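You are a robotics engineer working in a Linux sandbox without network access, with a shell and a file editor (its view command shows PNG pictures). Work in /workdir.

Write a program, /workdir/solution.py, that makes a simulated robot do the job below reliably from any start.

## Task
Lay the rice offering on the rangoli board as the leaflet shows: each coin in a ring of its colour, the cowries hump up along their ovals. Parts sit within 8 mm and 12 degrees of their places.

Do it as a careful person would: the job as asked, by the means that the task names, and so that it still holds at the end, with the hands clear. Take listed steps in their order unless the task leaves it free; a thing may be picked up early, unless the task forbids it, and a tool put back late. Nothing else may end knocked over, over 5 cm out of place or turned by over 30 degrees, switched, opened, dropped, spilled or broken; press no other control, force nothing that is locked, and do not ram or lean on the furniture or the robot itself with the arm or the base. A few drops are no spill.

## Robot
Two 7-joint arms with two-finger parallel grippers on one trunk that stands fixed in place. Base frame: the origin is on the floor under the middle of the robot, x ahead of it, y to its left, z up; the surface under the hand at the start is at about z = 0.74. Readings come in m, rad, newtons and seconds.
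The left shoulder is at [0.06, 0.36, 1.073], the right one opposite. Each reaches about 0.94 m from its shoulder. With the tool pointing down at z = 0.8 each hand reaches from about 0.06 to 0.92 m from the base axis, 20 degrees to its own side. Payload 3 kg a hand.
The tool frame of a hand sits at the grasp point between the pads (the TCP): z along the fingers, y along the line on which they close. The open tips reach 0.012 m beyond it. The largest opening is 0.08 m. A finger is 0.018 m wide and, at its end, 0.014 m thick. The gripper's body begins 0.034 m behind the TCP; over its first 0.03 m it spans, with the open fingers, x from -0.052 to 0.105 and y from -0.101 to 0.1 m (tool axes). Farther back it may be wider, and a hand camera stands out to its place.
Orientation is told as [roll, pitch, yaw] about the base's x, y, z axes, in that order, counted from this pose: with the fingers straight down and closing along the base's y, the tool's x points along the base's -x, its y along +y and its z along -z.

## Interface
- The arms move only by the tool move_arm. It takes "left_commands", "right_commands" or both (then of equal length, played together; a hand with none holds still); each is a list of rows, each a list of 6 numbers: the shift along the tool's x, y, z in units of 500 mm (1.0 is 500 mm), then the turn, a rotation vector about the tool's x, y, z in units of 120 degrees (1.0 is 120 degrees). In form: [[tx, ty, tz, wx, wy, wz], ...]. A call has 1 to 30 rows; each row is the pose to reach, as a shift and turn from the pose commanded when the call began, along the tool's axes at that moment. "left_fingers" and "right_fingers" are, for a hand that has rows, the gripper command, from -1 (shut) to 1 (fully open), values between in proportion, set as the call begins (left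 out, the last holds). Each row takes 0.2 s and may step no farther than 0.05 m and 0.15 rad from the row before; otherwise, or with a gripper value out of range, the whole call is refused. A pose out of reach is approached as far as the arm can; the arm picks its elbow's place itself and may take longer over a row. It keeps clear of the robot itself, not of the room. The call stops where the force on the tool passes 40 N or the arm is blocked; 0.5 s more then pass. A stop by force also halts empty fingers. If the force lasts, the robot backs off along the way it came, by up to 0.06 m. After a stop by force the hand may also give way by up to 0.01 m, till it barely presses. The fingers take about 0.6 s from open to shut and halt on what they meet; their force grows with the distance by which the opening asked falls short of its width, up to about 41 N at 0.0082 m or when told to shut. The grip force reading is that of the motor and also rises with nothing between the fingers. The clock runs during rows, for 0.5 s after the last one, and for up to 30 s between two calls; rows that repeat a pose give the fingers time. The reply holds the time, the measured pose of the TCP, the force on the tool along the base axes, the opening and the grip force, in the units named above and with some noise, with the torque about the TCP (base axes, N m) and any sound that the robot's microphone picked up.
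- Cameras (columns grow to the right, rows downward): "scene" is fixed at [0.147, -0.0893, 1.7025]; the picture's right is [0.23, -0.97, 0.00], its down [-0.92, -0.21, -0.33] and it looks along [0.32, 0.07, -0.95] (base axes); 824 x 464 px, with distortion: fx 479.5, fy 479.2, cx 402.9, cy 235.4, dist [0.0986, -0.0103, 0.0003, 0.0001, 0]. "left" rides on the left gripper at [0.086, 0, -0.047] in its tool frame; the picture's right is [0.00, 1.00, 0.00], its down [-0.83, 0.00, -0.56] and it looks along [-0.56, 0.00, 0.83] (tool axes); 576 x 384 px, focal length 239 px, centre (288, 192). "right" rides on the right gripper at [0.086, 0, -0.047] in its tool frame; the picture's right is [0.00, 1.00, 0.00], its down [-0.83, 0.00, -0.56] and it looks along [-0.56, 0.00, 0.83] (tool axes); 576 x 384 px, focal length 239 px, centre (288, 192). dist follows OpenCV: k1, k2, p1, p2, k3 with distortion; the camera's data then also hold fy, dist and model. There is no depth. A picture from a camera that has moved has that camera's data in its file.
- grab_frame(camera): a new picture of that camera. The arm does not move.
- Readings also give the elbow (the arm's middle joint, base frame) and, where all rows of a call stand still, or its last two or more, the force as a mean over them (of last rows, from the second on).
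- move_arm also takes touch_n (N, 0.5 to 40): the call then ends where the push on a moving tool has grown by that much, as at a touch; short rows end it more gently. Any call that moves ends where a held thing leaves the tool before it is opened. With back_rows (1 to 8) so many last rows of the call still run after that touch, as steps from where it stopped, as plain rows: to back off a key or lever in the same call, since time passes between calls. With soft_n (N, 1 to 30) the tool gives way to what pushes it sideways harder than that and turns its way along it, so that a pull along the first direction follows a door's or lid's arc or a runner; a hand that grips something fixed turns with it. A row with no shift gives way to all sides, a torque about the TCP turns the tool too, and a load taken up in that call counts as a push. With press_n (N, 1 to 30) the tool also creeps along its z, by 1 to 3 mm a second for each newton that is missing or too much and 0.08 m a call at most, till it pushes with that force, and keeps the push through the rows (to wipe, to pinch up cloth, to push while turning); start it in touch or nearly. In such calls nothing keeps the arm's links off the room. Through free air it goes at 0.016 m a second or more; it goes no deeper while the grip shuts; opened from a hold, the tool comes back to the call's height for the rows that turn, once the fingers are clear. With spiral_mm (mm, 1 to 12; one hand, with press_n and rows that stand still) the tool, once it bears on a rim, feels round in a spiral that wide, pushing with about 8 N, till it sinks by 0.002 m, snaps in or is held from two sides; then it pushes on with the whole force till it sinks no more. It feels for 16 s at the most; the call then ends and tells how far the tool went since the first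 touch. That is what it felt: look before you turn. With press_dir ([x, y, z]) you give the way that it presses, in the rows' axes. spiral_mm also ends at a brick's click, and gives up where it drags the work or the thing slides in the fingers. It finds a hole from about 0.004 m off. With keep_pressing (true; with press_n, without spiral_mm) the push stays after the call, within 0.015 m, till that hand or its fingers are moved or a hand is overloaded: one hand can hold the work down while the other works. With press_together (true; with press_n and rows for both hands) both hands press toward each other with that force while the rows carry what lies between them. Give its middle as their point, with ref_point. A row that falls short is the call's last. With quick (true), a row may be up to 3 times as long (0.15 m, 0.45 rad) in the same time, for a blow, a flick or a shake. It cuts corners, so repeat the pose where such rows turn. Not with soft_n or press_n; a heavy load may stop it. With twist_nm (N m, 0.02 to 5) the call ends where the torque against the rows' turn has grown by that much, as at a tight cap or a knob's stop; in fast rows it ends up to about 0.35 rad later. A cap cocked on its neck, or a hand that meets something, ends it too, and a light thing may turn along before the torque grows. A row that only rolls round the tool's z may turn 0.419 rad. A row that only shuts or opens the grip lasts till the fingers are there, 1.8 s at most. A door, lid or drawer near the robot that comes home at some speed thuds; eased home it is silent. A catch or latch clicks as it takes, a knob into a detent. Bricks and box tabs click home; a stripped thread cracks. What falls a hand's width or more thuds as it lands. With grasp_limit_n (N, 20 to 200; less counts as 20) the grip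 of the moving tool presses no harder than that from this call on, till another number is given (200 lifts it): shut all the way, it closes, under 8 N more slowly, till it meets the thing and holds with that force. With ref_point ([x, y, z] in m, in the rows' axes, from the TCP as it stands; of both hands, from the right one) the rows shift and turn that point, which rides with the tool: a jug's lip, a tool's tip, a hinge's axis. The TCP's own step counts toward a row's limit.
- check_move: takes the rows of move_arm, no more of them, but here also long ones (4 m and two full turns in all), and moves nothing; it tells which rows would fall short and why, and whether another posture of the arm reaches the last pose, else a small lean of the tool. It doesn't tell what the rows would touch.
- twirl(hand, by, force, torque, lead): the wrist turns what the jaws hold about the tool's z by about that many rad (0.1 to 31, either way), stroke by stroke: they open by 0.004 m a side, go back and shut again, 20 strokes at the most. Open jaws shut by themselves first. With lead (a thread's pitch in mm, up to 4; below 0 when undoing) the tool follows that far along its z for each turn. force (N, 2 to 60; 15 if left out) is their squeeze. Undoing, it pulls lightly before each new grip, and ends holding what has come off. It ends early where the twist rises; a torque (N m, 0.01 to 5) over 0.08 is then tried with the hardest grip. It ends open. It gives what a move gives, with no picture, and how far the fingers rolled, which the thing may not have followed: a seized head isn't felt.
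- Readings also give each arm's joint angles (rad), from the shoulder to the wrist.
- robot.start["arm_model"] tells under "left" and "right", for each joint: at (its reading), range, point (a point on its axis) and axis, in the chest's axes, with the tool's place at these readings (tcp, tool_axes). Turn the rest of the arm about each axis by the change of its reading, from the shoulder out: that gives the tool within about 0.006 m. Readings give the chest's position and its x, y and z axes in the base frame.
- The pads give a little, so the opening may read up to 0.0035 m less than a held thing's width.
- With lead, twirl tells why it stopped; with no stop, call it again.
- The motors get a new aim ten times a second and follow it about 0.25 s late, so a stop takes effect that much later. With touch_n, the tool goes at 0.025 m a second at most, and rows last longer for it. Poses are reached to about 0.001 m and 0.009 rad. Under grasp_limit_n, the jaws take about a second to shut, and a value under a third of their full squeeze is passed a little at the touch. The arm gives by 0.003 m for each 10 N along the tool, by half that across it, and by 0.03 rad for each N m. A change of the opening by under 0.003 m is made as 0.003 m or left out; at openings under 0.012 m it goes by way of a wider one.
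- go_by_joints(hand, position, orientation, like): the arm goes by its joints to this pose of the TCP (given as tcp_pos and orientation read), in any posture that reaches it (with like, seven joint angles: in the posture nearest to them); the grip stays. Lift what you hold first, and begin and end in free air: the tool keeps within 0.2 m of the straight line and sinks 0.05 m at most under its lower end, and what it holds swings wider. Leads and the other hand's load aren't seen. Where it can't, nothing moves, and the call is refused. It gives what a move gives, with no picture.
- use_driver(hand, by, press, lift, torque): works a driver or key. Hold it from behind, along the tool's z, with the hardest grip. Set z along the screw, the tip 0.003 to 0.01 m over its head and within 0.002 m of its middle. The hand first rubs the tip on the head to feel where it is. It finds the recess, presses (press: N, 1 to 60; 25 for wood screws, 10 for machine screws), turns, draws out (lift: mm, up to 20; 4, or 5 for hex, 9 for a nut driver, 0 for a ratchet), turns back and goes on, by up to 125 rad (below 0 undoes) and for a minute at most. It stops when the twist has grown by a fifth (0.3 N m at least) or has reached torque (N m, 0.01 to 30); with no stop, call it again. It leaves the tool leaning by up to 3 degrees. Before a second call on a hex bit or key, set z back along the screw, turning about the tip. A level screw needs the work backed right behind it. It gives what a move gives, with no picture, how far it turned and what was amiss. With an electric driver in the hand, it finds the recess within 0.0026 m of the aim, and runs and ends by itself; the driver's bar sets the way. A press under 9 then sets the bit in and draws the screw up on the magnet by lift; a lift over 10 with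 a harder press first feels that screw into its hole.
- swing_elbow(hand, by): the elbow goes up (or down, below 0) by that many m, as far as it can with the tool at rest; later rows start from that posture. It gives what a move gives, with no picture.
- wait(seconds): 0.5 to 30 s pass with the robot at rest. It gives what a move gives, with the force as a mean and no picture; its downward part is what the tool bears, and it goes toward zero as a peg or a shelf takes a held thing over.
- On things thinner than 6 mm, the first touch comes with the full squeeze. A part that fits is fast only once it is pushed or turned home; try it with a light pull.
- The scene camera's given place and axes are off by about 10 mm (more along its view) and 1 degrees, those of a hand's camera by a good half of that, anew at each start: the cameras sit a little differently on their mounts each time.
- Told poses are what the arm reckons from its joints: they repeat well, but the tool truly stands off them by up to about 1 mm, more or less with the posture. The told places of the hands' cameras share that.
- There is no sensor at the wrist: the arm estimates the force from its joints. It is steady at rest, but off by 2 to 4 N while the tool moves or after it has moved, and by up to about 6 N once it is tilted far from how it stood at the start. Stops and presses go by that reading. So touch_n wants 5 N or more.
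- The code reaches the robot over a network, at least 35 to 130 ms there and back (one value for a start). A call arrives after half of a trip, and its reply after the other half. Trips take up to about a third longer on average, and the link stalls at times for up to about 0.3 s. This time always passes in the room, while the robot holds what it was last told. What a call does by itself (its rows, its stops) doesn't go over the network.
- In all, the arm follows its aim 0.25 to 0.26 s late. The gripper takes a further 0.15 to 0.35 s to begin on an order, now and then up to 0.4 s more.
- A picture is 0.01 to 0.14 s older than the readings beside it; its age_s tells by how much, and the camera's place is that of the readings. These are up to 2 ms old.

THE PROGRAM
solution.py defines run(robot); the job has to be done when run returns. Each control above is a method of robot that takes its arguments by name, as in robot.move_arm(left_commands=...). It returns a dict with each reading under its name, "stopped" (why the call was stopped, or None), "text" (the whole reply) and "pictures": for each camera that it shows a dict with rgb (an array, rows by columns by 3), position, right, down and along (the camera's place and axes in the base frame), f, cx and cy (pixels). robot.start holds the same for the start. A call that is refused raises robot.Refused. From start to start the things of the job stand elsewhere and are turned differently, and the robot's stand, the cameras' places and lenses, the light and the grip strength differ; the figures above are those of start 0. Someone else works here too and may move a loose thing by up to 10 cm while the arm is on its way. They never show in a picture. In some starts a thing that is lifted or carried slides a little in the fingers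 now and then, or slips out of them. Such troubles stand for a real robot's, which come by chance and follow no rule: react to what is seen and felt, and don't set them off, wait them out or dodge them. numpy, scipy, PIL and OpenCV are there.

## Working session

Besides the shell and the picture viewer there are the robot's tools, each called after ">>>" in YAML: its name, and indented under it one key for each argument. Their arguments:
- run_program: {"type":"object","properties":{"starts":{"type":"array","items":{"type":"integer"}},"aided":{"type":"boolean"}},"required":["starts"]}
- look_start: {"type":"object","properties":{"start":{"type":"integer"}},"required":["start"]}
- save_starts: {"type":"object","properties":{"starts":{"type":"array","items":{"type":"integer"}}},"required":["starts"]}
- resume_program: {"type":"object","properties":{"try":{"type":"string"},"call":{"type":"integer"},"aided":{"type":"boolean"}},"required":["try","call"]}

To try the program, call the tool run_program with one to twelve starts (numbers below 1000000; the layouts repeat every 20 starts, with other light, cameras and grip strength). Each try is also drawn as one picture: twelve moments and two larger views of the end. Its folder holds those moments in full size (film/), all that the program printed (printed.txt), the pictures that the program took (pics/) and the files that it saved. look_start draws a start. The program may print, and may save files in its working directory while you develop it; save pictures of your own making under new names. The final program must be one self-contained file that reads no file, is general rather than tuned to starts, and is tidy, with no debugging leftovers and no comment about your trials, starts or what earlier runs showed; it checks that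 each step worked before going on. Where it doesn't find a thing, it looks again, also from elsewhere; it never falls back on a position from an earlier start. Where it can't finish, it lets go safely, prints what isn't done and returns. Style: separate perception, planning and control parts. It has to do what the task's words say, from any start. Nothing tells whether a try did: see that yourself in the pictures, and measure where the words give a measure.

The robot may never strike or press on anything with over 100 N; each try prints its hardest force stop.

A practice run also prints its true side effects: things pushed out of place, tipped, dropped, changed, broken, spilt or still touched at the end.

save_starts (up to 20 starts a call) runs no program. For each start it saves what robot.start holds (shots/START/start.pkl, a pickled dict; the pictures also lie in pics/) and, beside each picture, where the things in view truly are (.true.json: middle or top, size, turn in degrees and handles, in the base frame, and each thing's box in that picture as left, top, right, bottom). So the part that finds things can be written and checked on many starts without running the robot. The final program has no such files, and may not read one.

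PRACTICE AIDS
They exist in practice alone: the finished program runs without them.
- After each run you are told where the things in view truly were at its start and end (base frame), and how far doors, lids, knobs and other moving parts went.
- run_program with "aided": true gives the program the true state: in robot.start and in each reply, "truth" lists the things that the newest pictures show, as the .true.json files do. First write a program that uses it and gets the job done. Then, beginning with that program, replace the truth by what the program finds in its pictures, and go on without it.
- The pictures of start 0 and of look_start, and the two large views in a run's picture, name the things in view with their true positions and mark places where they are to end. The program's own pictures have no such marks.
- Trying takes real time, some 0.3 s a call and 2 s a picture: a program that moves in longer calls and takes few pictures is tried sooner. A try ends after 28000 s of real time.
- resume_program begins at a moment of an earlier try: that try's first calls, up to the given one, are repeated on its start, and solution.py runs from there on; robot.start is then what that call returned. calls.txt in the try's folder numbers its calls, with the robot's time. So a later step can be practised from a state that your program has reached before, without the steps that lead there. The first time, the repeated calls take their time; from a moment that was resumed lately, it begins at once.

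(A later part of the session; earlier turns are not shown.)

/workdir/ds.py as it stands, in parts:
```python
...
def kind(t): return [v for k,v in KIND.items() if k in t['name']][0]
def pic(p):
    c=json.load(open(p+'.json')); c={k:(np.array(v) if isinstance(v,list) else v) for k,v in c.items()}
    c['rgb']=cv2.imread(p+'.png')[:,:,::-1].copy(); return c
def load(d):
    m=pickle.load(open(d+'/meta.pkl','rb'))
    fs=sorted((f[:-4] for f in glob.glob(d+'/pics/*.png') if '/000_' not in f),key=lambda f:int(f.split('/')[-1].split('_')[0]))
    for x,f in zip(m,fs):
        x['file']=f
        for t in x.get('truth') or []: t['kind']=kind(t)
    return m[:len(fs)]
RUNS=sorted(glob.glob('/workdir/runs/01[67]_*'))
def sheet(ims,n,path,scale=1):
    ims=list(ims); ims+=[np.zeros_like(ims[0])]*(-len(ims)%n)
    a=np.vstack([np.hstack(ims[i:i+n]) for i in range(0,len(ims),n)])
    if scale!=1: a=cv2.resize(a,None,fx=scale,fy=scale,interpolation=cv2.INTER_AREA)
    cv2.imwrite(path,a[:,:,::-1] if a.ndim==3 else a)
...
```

```bash
cd /workdir && cat collect_tail.py && cat ds.py
```

```text
def run(robot):
    b=Bot(robot); b.v=False
    log=open('log.txt','w'); meta=[]; rng=np.random.default_rng(int(b.last['right_tcp_pos'][0]*1e4))
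    known={}
    def L(*a): print(*a,file=log); log.flush()
    def snap(h,tag,**kw):
        r=b.snap(h); p=r['pictures'][h]
        meta.append(dict(tag=tag,hand=h,truth=b.things(''),tcp=b.pose(h)[0],R=b.pose(h)[1],gap=b.last[h+'_finger_gap'],**kw))
        pickle.dump(meta,open('meta.pkl','wb'))
    def go(h,*a,**k):
        r=b.go(h,*a,**k)
        if r['stopped']: L('   STOP',np.round(b.pose(h)[0],4),r['stopped'][30:75])
        e=np.linalg.norm(b.pose(h)[0]-a[0]) if a and a[0] is not None else 0
        if e>0.003: L('   short %.1f'%(e*1000))
        return r
    def reach(h,p,R):
        p0,Ra=b.aim[h]
        row=np.r_[Ra.T@(np.array(p)-p0)/0.5,Rot.from_matrix(Ra.T@R).as_rotvec()/D(120)]
        t=robot.check_move(**{h+'_commands':[list(map(float,row))]})['text']
        ok='every row is in reach' in t
        if not ok: L('   unreach',np.round(p,3),t[40:90].replace('\n',' | '))
        return ok
    def park(h): go(h,[0.42,0.45 if h=='left' else -0.45,1.0],rpy(0,0,0))
    def camat(h,c,yaw,pitch=0):
        R=rpy(0,D(pitch),D(yaw)); go(h,np.array(c)-R@[0.086,0,-0.047],R,gap=0.08)
    B=b.things('rangoli')[0]; by=D(B['yaw']+90); U=np.array([np.sin(by),-np.cos(by),0]); W=np.array([np.cos(by),np.sin(by),0]); C=np.array(B['centre']); C[2]=0.76
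    T={}
    for h,s in (('right',-1),('left',1)):
        if h=='right': park('left')
        camat(h,C+[-0.125,0,0.26],0); snap(h,'cal')
        y=-s*80; camat(h,C+[-0.11*np.cos(D(y)),-0.11*np.sin(D(y)),0.22],y); snap(h,'cal')
        y=s*45; camat(h,C+[-0.11*np.cos(D(y)),-0.11*np.sin(D(y)),0.17],y); snap(h,'cal')
        camat(h,C+[-0.07,s*0.26,0.27],0,20); snap(h,'survey')
        for n in (['gold','silver','cowrie'] if s>0 else ['stool','betel','cup','blossom']): T[n]=sorted(b.things(n),key=lambda t:-t['centre'][0])
        if h=='right': park(h)
    def near(name,c): return min(b.things(name),key=lambda x:np.linalg.norm((np.array(x['centre'])-c)[:2]))
    def desc(t): return '%s yaw %d tilt %d z %s'%(t['centre'],t['yaw'],t['tilt'],t['foot_top_z'])
    def pp(h,name,t,gyaw,gz,gap,u,w,pyaw,pz,du=0,up=0.80,ahead=0.055):
        drop=rng.random()<0.45; znom=t['foot_top_z'][0]; gz0=gz; pz0=pz
        for attempt in range(5):
            L('==',name,b.last['clock'])
            c=np.array(t['centre']); q=C+(u+du)*U+w*W
            def heading(t):
                if name in('gold','silver','cup','blossom'): return 0.
                if name=='betel': return D((t['yaw']+270)%360-180)
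                return D((t['yaw']+90+gyaw+90)%180-90-gyaw) if attempt else D(t['yaw']%180-90)
            ty=heading(t)
            pit=0
            while pit>-20 and not reach(h,[q[0]+0.012,q[1],pz+0.012],rpy(0,D(pit),by+D(pyaw))): pit-=5
            psi=ty+D(gyaw); f=np.array([np.cos(psi),np.sin(psi),0]); z0=t['foot_top_z'][0]
            p=b.pose(h)[0]
            if p[2]<0.845: go(h,[p[0],p[1],0.85])
            go(h,np.r_[(c+ahead*f+rng.normal(0,0.003,3))[:2],max(0.845,z0+0.09)],rpy(0,0,psi+rng.normal(0,0.05)),gap=0.07)
            snap(h,'lookA',name=name); t=near(name,c)
            if np.linalg.norm(t['centre']-c)>0.004: L('   MOVED A',c,desc(t))
            c=np.array(t['centre']); ty=heading(t); psi=ty+D(gyaw)
            g=c+du*np.array([np.sin(ty),-np.cos(ty),0])
            go(h,[g[0],g[1],max(0.80,t['foot_top_z'][1]+0.035)],rpy(0,D(pit),psi),gap=max(gap,0.06))
            snap(h,'lookB',name=name); t=near(name,c)
            if np.linalg.norm(t['centre']-c)>0.004: L('   MOVED B',c,desc(t)); continue
            if t['tilt']>25: L('   TIPPED',desc(t)); return
            go(h,[g[0],g[1],t['foot_top_z'][1]+0.017],gap=gap,grasp_limit_n=20)
            gz=gz0+z0-znom; pz=pz0
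            if name in('gold','silver','betel') and abs(z0-znom)>0.002:
                go(h,[g[0],g[1],z0+0.018],step=0.005,touch_n=7)
                go(h,[g[0],g[1],z0+0.009],step=0.0015,touch_n=5)
                go(h,b.pose(h)[0]+[0,0,0.0004]); pz=pz0+(0.002 if name!='betel' else 0.002)
            else: r=go(h,[g[0],g[1],gz+0.012],step=0.005,touch_n=7)
            if name=='blossom':
                pre=[]; ask=0.0277
                for n in range(14):
                    if n: go(h,gap=rng.uniform(0.031,0.036))
                    g0=go(h,gap=ask,hold=2)[h+'_finger_gap']; pre.append((round(ask*1e3,1),round(g0*1e3,1)))
                    if 0.02725<g0<0.02795: break
                    ask=np.clip(ask+0.6*(0.0276-g0),0.0272,0.0282)
                go(h,gap=g0-0.0027); r=go(h,hold=2); L('   pre',*['%.1f>%.1f'%x for x in pre])
            else: r=go(h,gap=0,grasp_limit_n=20)
            L('   grip',r[h+'_finger_gap'],r[h+'_grip_force'])
            r=go(h,[g[0],g[1],up],step=0.02); L('   up',r[h+'_finger_gap'],r[h+'_grip_force'])
            def lost(tag):
                nonlocal t
                p=b.pose(h)[0]; go(h,[p[0],p[1],0.88],gap=0.07); camat(h,[min(p[0],0.68)-0.07,p[1],1.03],0,20); snap(h,'lost',name=name); t=near(name,p); L('   '+tag,np.round(p,3),desc(t))
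            if r[h+'_finger_gap']<0.01 or r['stopped']: lost('MISS/SLIP'); continue
            if drop:
                drop=False; k=rng.uniform(0.15,0.8); m=g+(q-g)*k
                if rng.random()<0.3: m[0]=C[0]-0.2
                r=go(h,[m[0],m[1],up],step=0.03)
                if not r['stopped']: go(h,gap=b.last[h+'_finger_gap']+0.008,hold=2)
                lost('DROP'); continue
            r=go(h,[q[0],q[1],up],rpy(0,D(pit),by+D(pyaw)),step=0.03); L('   over',r[h+'_finger_gap'],r[h+'_grip_force'])
            if r['stopped']: lost('SLIP'); continue
            snap(h,'held',name=name); t=near(name,q); L('   held',np.round(b.pose(h)[0],4),desc(t))
            if t['foot_top_z'][0]<up-0.035 or np.linalg.norm((t['centre']-q)[:2])>0.04: lost('LOST'); continue
            go(h,[q[0],q[1],pz+0.012+0.009],step=0.02)
            r=go(h,[q[0],q[1],pz+0.012],step=0.002,touch_n=6)
            go(h,gap=min(0.08,b.last[h+'_finger_gap']+0.010))
            go(h,[q[0],q[1],0.845 if pz<0.78 else 0.865],step=0.02,gap=None)
            go(h,gap=0.07)
            snap(h,'after',name=name); t=near(name,q); e=np.array(t['centre'])-(C+u*U+w*W)
            L('   PUT du %.1f dw %.1f dyaw %.0f'%(e@U*1000,e@W*1000,(t['yaw']-np.degrees(by)+45)%90-45),desc(t))
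            return
    a=0.0936;o=0.0995
    pp('left','gold',T['gold'][0],0,0.7525,0.046,-a,a,0,0.7595)
    pp('left','gold',T['gold'][1],0,0.7525,0.046,-a,-a,0,0.7595)
    pp('left','silver',T['silver'][0],0,0.7525,0.046,a,a,0,0.7595)
    pp('left','silver',T['silver'][1],0,0.7525,0.046,a,-a,0,0.7595)
    pp('left','cowrie',T['cowrie'][0],0,0.7465,0.046,0,o,0,0.7615)
    pp('left','cowrie',T['cowrie'][1],-90,0.7465,0.036,o,0,0,0.7615)
    pp('left','cowrie',T['cowrie'][2],-90,0.7465,0.036,-o,0,0,0.7615)
    pp('left','cowrie',T['cowrie'][3],-90,0.7465,0.036,0,-o,-90,0.7615)
    park('left')
    pp('right','stool',T['stool'][0],90,0.762,0.072,0,0,90,0.777,up=0.82,ahead=0.02)
    pp('right','betel',T['betel'][0],90,0.752,0.072,0.005,0,90,0.786,du=-0.02,up=0.82,ahead=0.005)
    pp('right','cup',T['cup'][0],90,0.754,0.056,0,0,90,0.801,up=0.83,ahead=0.05)
    pp('right','blossom',T['blossom'][0],90,0.7465,0.04,0.038,0,90,0.794,up=0.825)
    pp('right','blossom',T['blossom'][1],90,0.7465,0.04,-0.038,0,90,0.794,up=0.85)
    camat('right',C+[-0.1,0,0.25],0,10); snap('right','final')
    park('right')
    print(b.last['clock'])
import pickle,glob,json,cv2,numpy as np
KIND={'gold':'gold','silver':'silver','cowrie':'cowrie','stool':'stool','betel':'leaf','cup':'cup','blossom':'blossom','board':'board','shell tray':'tray1','flower tray':'tray2','leaflet':'leaflet'}
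def kind(t): return [v for k,v in KIND.items() if k in t['name']][0]
def pic(p):
    c=json.load(open(p+'.json')); c={k:(np.array(v) if isinstance(v,list) else v) for k,v in c.items()}
    c['rgb']=cv2.imread(p+'.png')[:,:,::-1].copy(); return c
def load(d):
    m=pickle.load(open(d+'/meta.pkl','rb'))
    fs=sorted((f[:-4] for f in glob.glob(d+'/pics/*.png') if '/000_' not in f),key=lambda f:int(f.split('/')[-1].split('_')[0]))
    for x,f in zip(m,fs):
        x['file']=f
        for t in x.get('truth') or []: t['kind']=kind(t)
    return m[:len(fs)]
RUNS=sorted(glob.glob('/workdir/runs/01[67]_*'))
def sheet(ims,n,path,scale=1):
    ims=list(ims); ims+=[np.zeros_like(ims[0])]*(-len(ims)%n)
    a=np.vstack([np.hstack(ims[i:i+n]) for i in range(0,len(ims),n)])
    if scale!=1: a=cv2.resize(a,None,fx=scale,fy=scale,interpolation=cv2.INTER_AREA)
    cv2.imwrite(path,a[:,:,::-1] if a.ndim==3 else a)
def samples(tags,kinds=None,runs=None):
    """(meta, view, truth thing, true pose in the arm's frame) for the thing that the picture is about"""
    from p2 import View,rad
    cal=pickle.load(open('/workdir/cal.pkl','rb'))
    for d in runs or RUNS:
        m=load(d); B0=[t for t in m[0]['truth'] if t['kind']=='board'][0]
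        for x in m:
            if x['tag'] not in tags: continue
            k=KIND.get(x.get('name'))
            if kinds and k not in kinds: continue
            mount,b=cal[d,x['hand']]; off=b[:2]-B0['centre'][:2]; x['off']=off; x['run']=d; x['board']=b
            v=View(pic(x['file']),x['gap'],mount)
            T=[t for t in x['truth'] if t['kind']==k]
            if k is None: yield x,v,None,None; continue
            if not T: continue
            aim=x['tcp'][:2]-(0.05*x['R'][:2,0]*-1 if x['tag']=='lookA' and k not in('leaf','stool') else 0)
            t=min(T,key=lambda t:np.linalg.norm(t['centre'][:2]-aim))
            if np.linalg.norm(t['centre'][:2]-aim)>0.035 or t['foot_top_z'][0]<0.7: continue
            yield x,v,t,np.r_[t['centre'][:2]+off,t['foot_top_z'][0],rad(t['yaw'])]
def prep(x,v):
    from p3 import colour_image,clear_mask
    global _WH
    try: _WH
    except NameError: _WH=pickle.load(open('/workdir/white.pkl','rb'))
    v.colour=colour_image(v,_WH[x['run'],x['hand']]); v.clear=clear_mask(v,0.003)
    from p3 import board_masks,fit_board
    b=x['board']; B=[t for t in x['truth'] if t['kind']=='board']
    if B: b=np.r_[B[0]['centre'][:2]+x['off'],b[2:]]
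    if x['tag']=='after': b=fit_board(v,b)[0]
    v.field,v.paint=board_masks(v,b); return v
```

```bash
cd /workdir && cat t2.py && cat t4.py && cat t8.py && cat t5.py && ls runs | tail -30
```

```text
from p2 import *; from ds import *; import time
out={}; E=[]
for d in RUNS:
    m=load(d); t0=time.time(); o=[]
    for h in('right','left'):
        X=[x for x in m if x['tag']=='cal' and x['hand']==h]; V=[View(pic(x['file']),x['gap']) for x in X]
        B=[t for t in X[0]['truth'] if t['kind']=='board'][0]
        H=0.76+np.arange(-18,19,6)*MM
        s,p=spot_board(V[0],[0.55,0],0.25,H,rad(np.arange(-135,-45,3)))
        P=[];sc=[]
        for v in V:
            s1,q=spot_board(v,p[:2],0.035,H,p[3]+rad(np.arange(-4,5,2))); q,n=fit_board(v,q,True); P.append(q); sc.append('%.2f/%d'%(s1,n))
        mount,b,e=calibrate(V,P,0.76)
        for x in [x for x in m if x['tag']=='survey' and x['hand']==h]:
            v=View(pic(x['file']),x['gap'],mount); s1,q=spot_board(v,b[:2],0.012,[0.76],b[3]+rad(np.arange(-2,3,1))); q,n=fit_board(v,q); sc.append(n)
            V.append(v); P=[b,b,b,q]
            mount,b,e=calibrate(V,P,0.76)
        out[d,h]=(mount,b)
        E.append(np.r_[(b[:2]-B['centre'][:2])*1e3,np.degrees(b[3])-B['yaw']])
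        print(d[-2:],h[0],'%.2f'%s,*sc,np.round(mount[:3]*1e3),np.round(np.degrees(mount[3:]),1),'err',np.round(E[-1],1))
pickle.dump(out,open('cal.pkl','wb')); print(time.time()-t0,np.std(E,0))
from p2 import *; from ds import *
cal=pickle.load(open('cal.pkl','rb')); WH={}
patch=np.array([[x,s*y] for x in(-18,-9,0,9,18) for y in(34,38,42) for s in(-1,1)])*MM
for d in RUNS:
    for h in('left','right'):
        w=[]
        for x in load(d):
            if x['tag']=='cal' and x['hand']==h:
                v=View(pic(x['file']),x['gap'],cal[d,h][0]); w.append(np.median(v.sample(v.rgb,v.project(posed(patch,cal[d,h][1]))[None])[0],0))
        WH[d,h]=np.median(w,0)
print([tuple(map(int,w)) for w in WH.values()])
pickle.dump(WH,open('white.pkl','wb'))
S={}
IN={'gold':(.003,.012,.012),'silver':(.003,.012,.012),'cowrie':(.010,.009,.006),'blossom':(.011,.008,.008),'cup':(.024,.013,.013),'leaf':(.009,.03,.015),'stool':(.03,.038,.022)}
for x,v,_,_ in [(x,v,0,0) for x,v,t,p in samples(['lookA','lookB','after','survey','lost','final'])]:
    L=np.log((v.rgb+6)/(WH[x['run'],x['hand']]+6)); F=np.dstack([L[...,0]-L[...,1],L[...,1]-L[...,2],L.mean(2)]).astype(np.float32); cm=clear_mask(v,.004)
    def add(k,P):
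        px=v.project(P)[None]
        if v.sample(cm,px).min()>.99: S.setdefault(k,[]).append(np.median(v.sample(F,px)[0],0))
    stack=any(t['kind']=='leaf' and t['foot_top_z'][0]>.77 for t in x['truth'])
    for t in x['truth']:
        k=t['kind']; p=np.r_[t['centre'][:2]+x['off'],t['foot_top_z'][0],rad(t['yaw'])]
        if np.linalg.norm(p[:2]-v.position[:2])>1.1*(v.position[2]-p[2]) or t['tilt']>3: continue
        if k in IN and not (stack and k in('stool','leaf')):
            z,a,b=IN[k]; add(k,posed(np.c_[np.vstack([oval(a,b,12),oval(a/2,b/2,6)]),np.full(18,z)],p))
        if k=='tray1': add('tray',posed(np.c_[oval(.003,.08,12),np.full(12,.005)],p))
        if k=='board':
            add('white',posed(patch,p+[0,0,.02,0])); add('magenta',posed(oval(.003,.003,8)+[.06,.0],p+[0,0,.02,0])); add('table',posed(oval(.05,.01,8)+[0,-.16],p))
for k,a in S.items():
    a=np.array(a)
    print(k,len(a),*[np.round(np.percentile(a[:,i],[1,50,99]),2) for i in range(3)])
from p3 import *; from ds import *; import sys,time
from multiprocessing import Pool
cv2.setNumThreads(1)
def work(d):
    R=[]
    for x,v,_,_ in samples(['survey','lost','final'],None,[d]) if 0 else allv(d):
        prep(x,v); b=x['board']; t0=time.time()
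        c=v.position[:2]+[0.05,0]
        for k in LOOKS:
            if k.startswith('tray') and x['tag']!='survey': continue
            T=[t for t in x['truth'] if t['kind']==k]; hit=set()
            z=0.74 if k.startswith('tray') else 0.757 if k=='leaf' else 0.75 if k in('gold','silver') else 0.745
            for g,s in candidates(v,k,c,0.2,z,{'cowrie':7}.get(k,4 if k in('gold','silver','blossom') else 2)):
                if g[0]>b[0]+0.145: continue
                loc=(g[:2]-b[:2])@turn2(b[3])
                if abs(loc).max()<0.125 and not k.startswith('tray'):
                    g[:3]=on_plane(v,v.project(g[:3]+[0,0,LOOKS[k].level])[None],0.76+LOOKS[k].level)[0]; g[2]=0.76
                q,f,r=fit_part(v,k,g,5*MM,rad(8) if k!='cowrie' else np.pi)
                def dist(t):
                    P=np.r_[t['centre'][:2]+x['off'],t['foot_top_z'][0]+LOOKS[k].level+(0.007 if k=='leaf' else 0)]
                    return np.linalg.norm(on_plane(v,v.project(P)[None],q[2]+LOOKS[k].level)[0,:2]-q[:2])
                t=min(T,key=dist) if T else None
                ok=t is not None and dist(t)<0.012
                if ok: hit.add(id(t)); what='ok' if t['tilt']<5 else 'tilted'
                else:
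                    o=min([t for t in x['truth'] if t['kind'] not in('board','tray1','tray2','leaflet')],key=lambda t:np.linalg.norm(t['centre'][:2]-q[:2]))
                    what='fp-'+(o['kind'] if np.linalg.norm(o['centre'][:2]-q[:2])<max(o['size'])/2+0.012 else 'none')
                R.append((k,what,f,r,x['file'],q,dist(t) if ok else 0,t))
            for t in T:
                P=np.array(t['centre'])
                if id(t) not in hit and abs(P[:2]-c).max()<0.17 and v.sample(v.clear,v.project(P+np.c_[oval(.02,.02,8),np.zeros(8)])[None]).min()>.99 and t['foot_top_z'][0]<0.77:
                    R.append((k,'miss' if t['tilt']<5 else 'miss-tilted',0,0,x['file'],np.r_[P,0],0,t))
    return R
def allv(d):
    cal=pickle.load(open('/workdir/cal.pkl','rb')); m=load(d); B0=[t for t in m[0]['truth'] if t['kind']=='board'][0]
    for x in [x for x in m if x['tag'] in('survey','final')]+[x for x in m if x['tag']=='lost'][:6]:
        mount,b=cal[d,x['hand']]; x['off']=b[:2]-B0['centre'][:2]; x['run']=d; x['board']=b
        yield x,View(pic(x['file']),x['gap'],mount),0,0
if __name__=='__main__':
    R=sum(Pool(2).map(work,[d for d in RUNS if '43' not in d]),[]); pickle.dump(R,open('res8.pkl','wb'))
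    for k in LOOKS:
        for w in sorted(set(r[1] for r in R if r[0]==k)):
            a=np.array([(r[2],r[3],r[2]+r[3],r[6]*1e3) for r in R if r[0]==k and r[1]==w]); P=[0,5,50] if w in('ok','tilted') else [50,95,100]
            if w.startswith('miss'): print(k,w,len(a)); continue
            print('%-7s %-10s n%3d fill'%(k,w,len(a)),np.round(np.percentile(a[:,0],P),2),'rim',np.round(np.percentile(a[:,1],P),2),'sum',np.round(np.percentile(a[:,2],P),2),'%.1f'%a[:,3].max() if w=='ok' else '')
from p3 import *; from ds import *; import sys,time
from multiprocessing import Pool
cv2.setNumThreads(1)
kinds=[a for a in sys.argv[1:] if '=' not in a] or None
for a in sys.argv[1:]:
    if '=' in a: OPT[a.split('=')[0]]=float(a.split('=')[1])
def work(d):
    rng=np.random.default_rng(0); R=[]
    for x,v,t,p in samples(['lookA','lookB','after'],kinds,[d]):
        if t['tilt']>3: continue
        k=t['kind']; prep(x,v)
        if k=='leaf': p[2]+=0.007
        g=p+np.r_[rng.uniform(-.006,.006,2),0,rng.uniform(-3,3)]; t0=time.time()
        q,f,r=fit_part(v,k,g)
        fw=(p[:2]-v.position[:2]); fw/=np.linalg.norm(fw); e=(q-p)[:2]*1e3
        R.append((k,x['tag'],e@fw,e@[-fw[1],fw[0]],np.degrees(wrap(q[3]-p[3],np.pi if k!='leaf' else 2*np.pi)) if LOOKS[k].period else 0,f,r,time.time()-t0,x['file'],p,q))
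    return R
if __name__=='__main__':
    R=sum(Pool(2).map(work,RUNS),[]); pickle.dump(R,open('res.pkl','wb'))
    for k in LOOKS:
        for tag in('lookA','lookB','after'):
            a=np.array([r[2:8] for r in R if r[0]==k and r[1]==tag])
            if len(a): print('%-7s %-5s n%3d fwd %4.1f+-%.1f lat %4.1f+-%.1f max %4.1f yaw %4.1f+-%.1f max %4.1f fill %.2f/%.2f rim %.2f/%.2f t%.2f'%(k,tag,len(a),a[:,0].mean(),a[:,0].std(),a[:,1].mean(),a[:,1].std(),np.hypot(a[:,0],a[:,1]).max(),a[:,2].mean(),a[:,2].std(),abs(a[:,2]).max(),a[:,3].min(),np.median(a[:,3]),a[:,4].min(),np.median(a[:,4]),a[:,5].mean()))
008_start0
008_start1
008_start3
009_start3
010_start0
010_start3
011_start0
011_start21
011_start3
012_start21
013_start21
014_start0
014_start21
014_start3
015_start0
015_start21
015_start3
016_start22
016_start6
017_start40
017_start41
017_start43
017_start44
017_start48
017_start49
017_start52
017_start53
017_start55
017_start59
018_start6
```

View /workdir/start0/pics/000_scene.png

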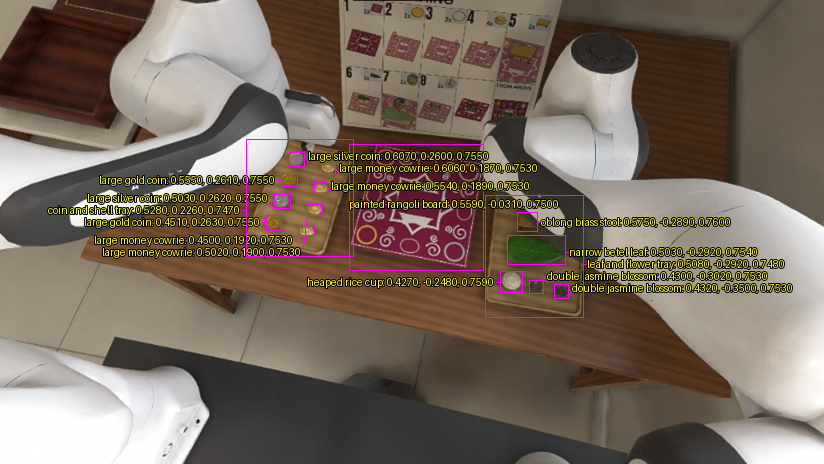

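```bash
cd /workdir && cat > t.py <<'E'
from ds import *
m=load(RUNS[1])
print([(i,x['tag'],x.get('name')) for i,x in enumerate(m)][:16], len(m))
X=[x for x in m if x['tag'] in('survey','final')]+[m[0]]+[x for x in m if x['tag'] in('held',) and x['name'] in('betel','cowrie')][-2:]
sheet([pic(x['file'])['rgb'] for x in X],3,'v/a.png')
for t in m[3]['truth']+m[7]['truth']: print(t['name'],t['centre'],t['yaw'],t['size'],t['foot_top_z'])
E
python t.py
```

```text
[(0, 'cal', None), (1, 'cal', None), (2, 'cal', None), (3, 'survey', None), (4, 'cal', None), (5, 'cal', None), (6, 'cal', None), (7, 'survey', None), (8, 'lookA', 'gold'), (9, 'lookB', 'gold'), (10, 'held', 'gold'), (11, 'after', 'gold'), (12, 'lookA', 'gold'), (13, 'lookB', 'gold'), (14, 'held', 'gold'), (15, 'after', 'gold')] 61
painted rangoli board [0.649, 0.007, 0.75] -90.0 [0.25, 0.25, 0.02] [0.74, 0.76]
large gold coin [0.53, 0.299, 0.755] -80.0 [0.032, 0.032, 0.003] [0.754, 0.757]
large gold coin [0.633, 0.317, 0.755] -80.0 [0.032, 0.032, 0.003] [0.754, 0.757]
large silver coin [0.684, 0.326, 0.755] -80.0 [0.032, 0.032, 0.003] [0.754, 0.757]
large silver coin [0.582, 0.308, 0.755] -80.0 [0.032, 0.032, 0.003] [0.754, 0.757]
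large money cowrie [0.543, 0.228, 0.753] -80.0 [0.032, 0.022, 0.017] [0.745, 0.762]
large money cowrie [0.594, 0.237, 0.753] 100.0 [0.032, 0.022, 0.017] [0.745, 0.762]
large money cowrie [0.645, 0.246, 0.753] -80.0 [0.032, 0.022, 0.017] [0.745, 0.762]
large money cowrie [0.697, 0.255, 0.753] 100.0 [0.032, 0.022, 0.017] [0.745, 0.762]
double jasmine blossom [0.55, -0.259, 0.753] -84.0 [0.027, 0.026, 0.016] [0.745, 0.76]
double jasmine blossom [0.555, -0.307, 0.753] -84.0 [0.027, 0.026, 0.016] [0.745, 0.76]
oblong brass stool [0.694, -0.237, 0.76] -84.0 [0.09, 0.056, 0.03] [0.745, 0.775]
narrow betel leaf [0.622, -0.245, 0.754] -84.0 [0.122, 0.06, 0.008] [0.75, 0.759]
heaped rice cup [0.544, -0.206, 0.759] -84.0 [0.041, 0.04, 0.029] [0.745, 0.774]
leaf and flower tray [0.627, -0.245, 0.748] -84.0 [0.19, 0.25, 0.017] [0.74, 0.757]
coin and shell tray [0.613, 0.277, 0.747] -80.0 [0.17, 0.25, 0.014] [0.74, 0.754]
painted rangoli board [0.649, 0.007, 0.75] -90.0 [0.25, 0.25, 0.02] [0.74, 0.76]
large gold coin [0.53, 0.299, 0.755] -80.0 [0.032, 0.032, 0.003] [0.754, 0.757]
large gold coin [0.633, 0.317, 0.755] -80.0 [0.032, 0.032, 0.003] [0.754, 0.757]
large silver coin [0.684, 0.326, 0.755] -80.0 [0.032, 0.032, 0.003] [0.754, 0.757]
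large silver coin [0.582, 0.308, 0.755] -80.0 [0.032, 0.032, 0.003] [0.754, 0.757]
large money cowrie [0.543, 0.228, 0.753] -80.0 [0.032, 0.022, 0.017] [0.745, 0.762]
large money cowrie [0.594, 0.237, 0.753] 100.0 [0.032, 0.022, 0.017] [0.745, 0.762]
large money cowrie [0.645, 0.246, 0.753] -80.0 [0.032, 0.022, 0.017] [0.745, 0.762]
large money cowrie [0.697, 0.255, 0.753] 100.0 [0.032, 0.022, 0.017] [0.745, 0.762]
double jasmine blossom [0.55, -0.259, 0.753] -84.0 [0.027, 0.026, 0.016] [0.745, 0.76]
double jasmine blossom [0.555, -0.307, 0.753] -84.0 [0.027, 0.026, 0.016] [0.745, 0.76]
oblong brass stool [0.694, -0.237, 0.76] -84.0 [0.09, 0.056, 0.03] [0.745, 0.775]
narrow betel leaf [0.622, -0.245, 0.754] -84.0 [0.122, 0.06, 0.008] [0.75, 0.759]
heaped rice cup [0.544, -0.206, 0.759] -84.0 [0.041, 0.04, 0.029] [0.745, 0.774]
coin and shell tray [0.613, 0.277, 0.747] -80.0 [0.17, 0.25, 0.014] [0.74, 0.754]
leaf and flower tray [0.627, -0.245, 0.748] -84.0 [0.19, 0.25, 0.017] [0.74, 0.757]
```

View /workdir/v/a.png

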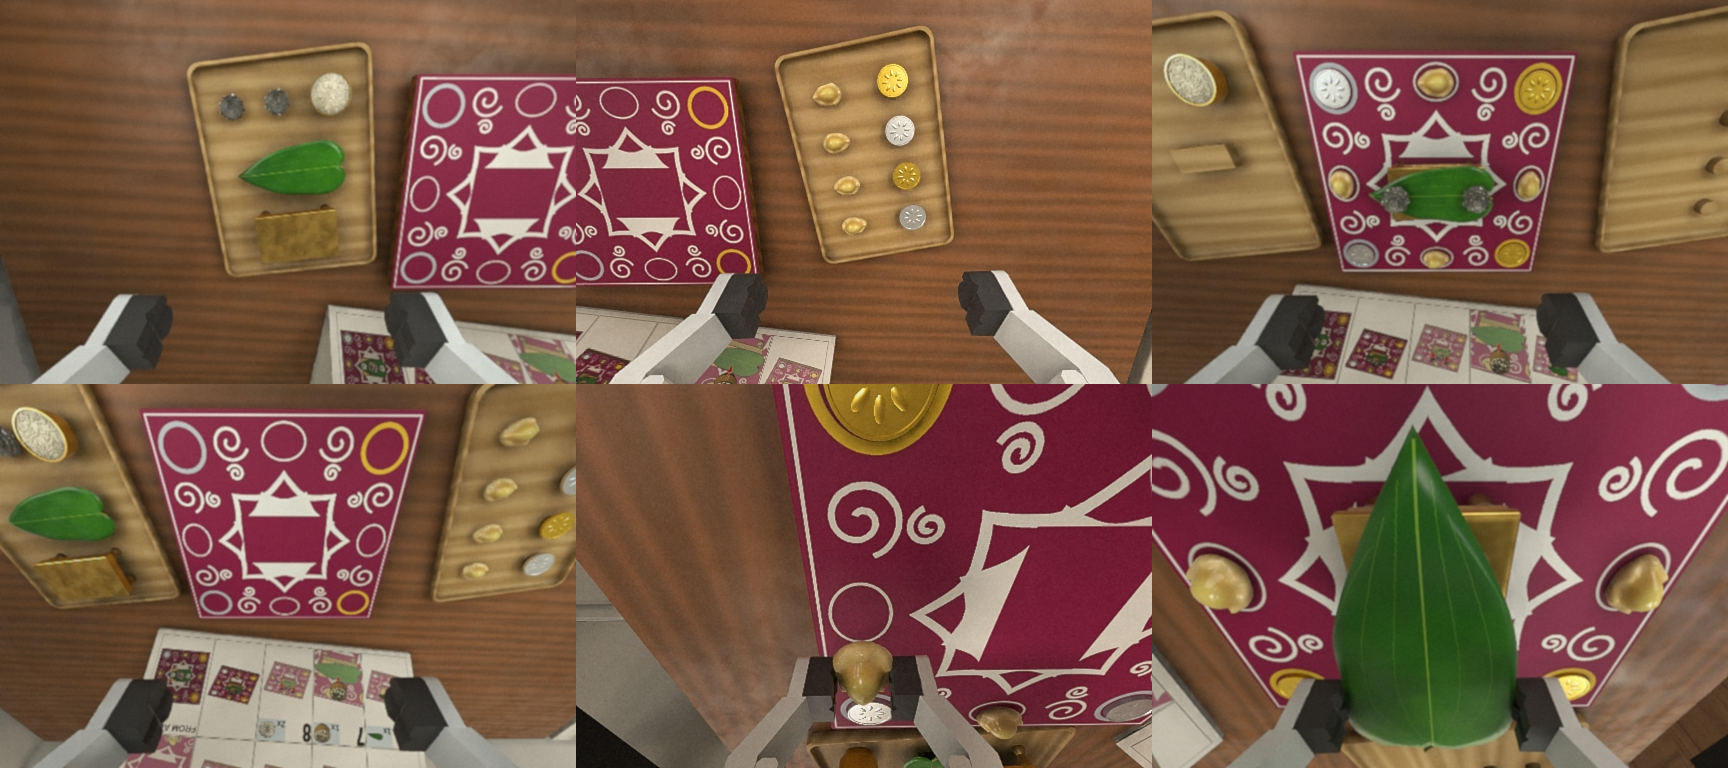

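```bash
cd /workdir && ls runs/017_start40 runs/017_start40/film shots/0 shots/0/pics | grep -v '^[0-9]*_\(left\|right\)' | head -50; cat > t.py <<'E'
import json,glob,numpy as np,pickle
from ds import kind
for s in range(20):
    T={}
    for f in glob.glob(f'shots/{s}/pics/*.true.json'):
        j=json.load(open(f)); j=j['things'] if isinstance(j,dict) else j
        for t in j: T[(t['name'],tuple(t['centre']))]=t
    T=list(T.values()); B=[t for t in T if kind(t)=='board'][0]; b=np.array(B['centre'])
    st=pickle.load(open(f'shots/{s}/start.pkl','rb'))
    def rel(k):
        X=[t for t in T if kind(t)==k]
        if not X: return '   -   '
        t=max(X,key=lambda t:t['centre'][0]); return '%s(%4d,%4d,%4d)'%(k[:5],*((np.array(t['centre'])-b)[:2]*1e3),t['yaw'])
    print(s,b[:2],B['yaw'],*[rel(k) for k in('stool','leaf','cowrie','tray1','leaflet')],np.round(st['left_tcp_pos'],2),np.round(st['right_tcp_pos'],2),np.round(max(np.abs(st['left_orientation']).max(),np.abs(st['right_orientation']).max()),2))
E
python t.py; grep -h STOP runs/01[67]_*/log.txt | awk '{print $4,$5,$6,$7,$8,$9,$10,$11,$12,$13}' | sed 's/]//' | awk '{$1=sprintf("%.3f",$1); print}' | sort | uniq -c | head -50
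```

```text
runs/017_start40:
calls.txt
film
film.png
log.txt
meta.pkl
pics
printed.txt
solution.py

runs/017_start40/film:
00_0s.png
01_30s.png
02_52s.png
03_81s.png
04_105s.png
05_132s.png
06_170s.png
07_215s.png
08_269s.png
09_352s.png
10_436s.png
11_526s.png

shots/0:
pics
start.pkl

shots/0/pics:
000_scene.json
000_scene.png
000_scene.true.json
0 [ 0.559 -0.031] -90.0 stool(  15,-258, -87) leaf( -56,-261, -87) cowri(  46, 218,  89) tray1( -31, 257, -91)    -    [0.48 0.18 1.07] [ 0.56 -0.23  0.99] 0.0
1 [ 0.541 -0.025] -100.0 stool(  21,-273, -90) leaf( -50,-273, -90) cowri(  68, 221,  90) tray1(  -9, 257, -90)    -    [0.56 0.22 1.05] [ 0.52 -0.3   1.09] 0.0
2 [0.509 0.001] -89.0 stool(  31,-285,-103) leaf( -40,-268,-103) cowri(  22, 192,  89)    -    leafl( 246, -35, -90) [0.59 0.18 1.02] [ 0.6  -0.22  0.99] 0.0
3 [0.502 0.069] -95.0 stool(  22,-264, -95) leaf( -49,-257, -95) cowri(  41, 224,  90) tray1( -36, 261, -90)    -    [0.48 0.27 1.  ] [ 0.55 -0.19  1.02] 0.0
4 [0.536 0.019] -86.0 stool(  66,-270, -85) leaf(  -5,-277, -85) cowri(  31, 220,  90) tray1( -46, 257, -90)    -    [0.49 0.2  1.07] [ 0.56 -0.24  1.07] 0.0
5 [ 0.58  -0.034] -88.0 stool(  65,-276, -96) leaf(  -6,-268, -96) cowri(  63, 228,  90) tray1( -15, 264, -90)    -    [0.52 0.21 1.02] [ 0.53 -0.32  1.04] 0.0
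6 [0.649 0.007] -90.0 stool(  44,-244, -84) leaf( -27,-252, -84) cowri(  47, 248, 100) tray1( -36, 270, -80)    -    [0.57 0.2  1.03] [ 0.62 -0.27  1.  ] 0.0
7 [ 0.496 -0.031] -93.0 stool(  60,-264, -94) leaf( -12,-259, -94) cowri(  34, 236, 100) tray1( -48, 258, -80)    -    [0.56 0.22 0.99] [ 0.58 -0.24  1.01] 0.0
8 [0.646 0.025] -86.0 stool(  27,-267, -79) leaf( -43,-281, -79) cowri(  47, 226,  96) tray1( -33, 254, -84)    -    [0.5  0.18 1.01] [ 0.59 -0.26  1.05] 0.0
9 [ 0.492 -0.021] -88.0 stool(  49,-286, -90) leaf( -23,-286, -90) cowri(  81, 245, 105) tray1(  -3, 260, -75) leafl( 280,  30, -83) [0.62 0.28 1.  ] [ 0.61 -0.31  1.08] 0.0
10 [0.505 0.025] -87.0 stool(  35,-287, -91) leaf( -36,-285, -91) cowri(  19, 220,  90) tray1( -59, 256, -90)    -    [0.63 0.3  1.  ] [ 0.58 -0.25  1.07] 0.0
11 [ 0.5  -0.02] -85.0 stool(  37,-272, -82) leaf( -33,-283, -82) cowri(  46, 210,  88) tray1( -30, 249, -92)    -    [0.63 0.25 1.02] [ 0.46 -0.29  1.04] 0.0
12 [ 0.493 -0.076] -94.0 stool(  63,-264, -79) leaf(  -7,-276, -79) cowri(  50, 219,  90) tray1( -27, 256, -90)    -    [0.54 0.07 0.98] [ 0.49 -0.33  1.05] 0.0
13 [ 0.584 -0.02 ] -97.0 stool(  39,-273, -80) leaf( -31,-287, -80) cowri(  70, 221,  93) tray1( -10, 253, -87)    -    [0.52 0.16 1.07] [ 0.54 -0.3   1.  ] 0.0
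14 [0.482 0.019] -92.0 stool(  42,-253, -83) leaf( -29,-261, -83) cowri(  76, 229,  94) tray1(  -4, 259, -86)    -    [0.47 0.23 1.08] [ 0.6  -0.24  1.03] 0.0
15 [ 0.535 -0.08 ] -96.0 stool(  57,-276, -98) leaf( -14,-265, -98) cowri(  27, 218,  87) tray1( -48, 258, -93)    -    [0.59 0.19 1.08] [ 0.46 -0.35  1.07] 0.0
16 [ 0.487 -0.027] -89.0 stool(  49,-251, -88) leaf( -22,-253, -88) cowri(  77, 208,  83)    -    leafl( 282,  16, -84) [0.63 0.18 1.02] [ 0.54 -0.26  1.03] 0.0
17 [ 0.503 -0.02 ] -86.0 stool(  27,-275, -88) leaf( -45,-278, -88) cowri(  46, 230,  97)    -    leafl( 266,   6, -93) [0.66 0.17 0.99] [ 0.56 -0.34  1.04] 0.0
18 [ 0.575 -0.011] -91.0 stool(  49,-311,-104) leaf( -20,-293,-104) cowri(  50, 210,  93) tray1( -29, 242, -87)    -    [0.52 0.22 0.99] [ 0.46 -0.23  1.09] 0.0
19 [ 0.486 -0.111] -91.0 stool(  50,-286,-103) leaf( -19,-269,-103) cowri(  38, 200,  88) tray1( -38, 240, -92)    -    [0.58 0.15 1.01] [ 0.44 -0.33  1.04] 0.0
      1 -0.006 0.7751 the force on the tool changed by as
      1 -0.024 0.7524 the force on the tool changed by as
      1 -0.051 0.7724 : the force on the tool changed by
      1 -0.060 0.8022 the force on the tool changed by as
      1 -0.062 0.7731 the force on the tool changed by as
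      1 -0.067 0.7737 the force on the tool changed by as
      1 -0.075 0.7735 the force on the tool changed by as
      1 -0.076 0.7922 the force on the tool changed by as
      1 -0.080 0.7737 the force on the tool changed by as
      1 -0.095 0.8022 the force on the tool changed by as
      1 -0.096 0.8022 the force on the tool changed by as
      1 -0.112 0.7756 the force on the tool changed by as
      1 -0.186 0.7723 : the force on the tool changed by
      1 -0.202 0.7653 the force on the tool changed by as
      6 -0.202 0.7655 the force on the tool changed by as
      1 -0.202 0.7655 the force on the tool passed its limit
      1 -0.203 0.7654 the force on the tool changed by as
      1 -0.203 0.7654 the force on the tool passed its limit
      1 -0.206 0.8302 stopped in row 5 (right hand): the held
      1 -0.224 0.7815 the force on the tool passed its limit
      1 -0.225 0.7722 : the force on the tool changed by
      1 -0.225 0.7723 the force on the tool changed by as
      1 -0.230 0.7619 the force on the tool changed by as
      1 -0.230 0.7621 the force on the tool changed by as
      1 -0.233 0.757 the force on the tool changed by
      1 -0.233 0.7571 the force on the tool changed by as
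      1 -0.233 0.7595 the force on the tool passed its limit
      2 -0.235 0.7569 the force on the tool changed by as
      1 -0.241 0.7722 : the force on the tool changed by
      1 -0.241 0.7722 the force on the tool changed by as
      1 -0.245 0.7539 the held thing left the tool; the commanded
      1 -0.259 0.7692 the force on the tool changed by as
      1 -0.259 0.7701 the force on the tool changed by as
      1 -0.259 0.7704 the force on the tool changed by as
      1 -0.259 0.7706 the force on the tool changed by as
      1 -0.294 0.8202 the held thing left the tool; the commanded
      1 -0.341 0.7586 the held thing left the tool; the commanded
      1 -0.351 0.7583 the held thing left the tool; the commanded
      1 -0.373 0.7588 the held thing left the tool; the commanded
      1 -0.421 0.7589 the held thing left the tool; the commanded
      3 0.752 the force on the tool changed by as much
      2 0.753 the force on the tool changed by as much
      1 0.757 the force on the tool changed by as much
      2 0.760 the force on the tool changed by as much
      1 0.765 the force on the tool changed by as
     13 0.765 the force on the tool changed by as much
      1 0.765 the force on the tool passed its limit at
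      3 0.766 the force on the tool changed by as much
      1 0.766 the force on the tool passed its limit at
      1 0.769 the force on the tool changed by as much
```

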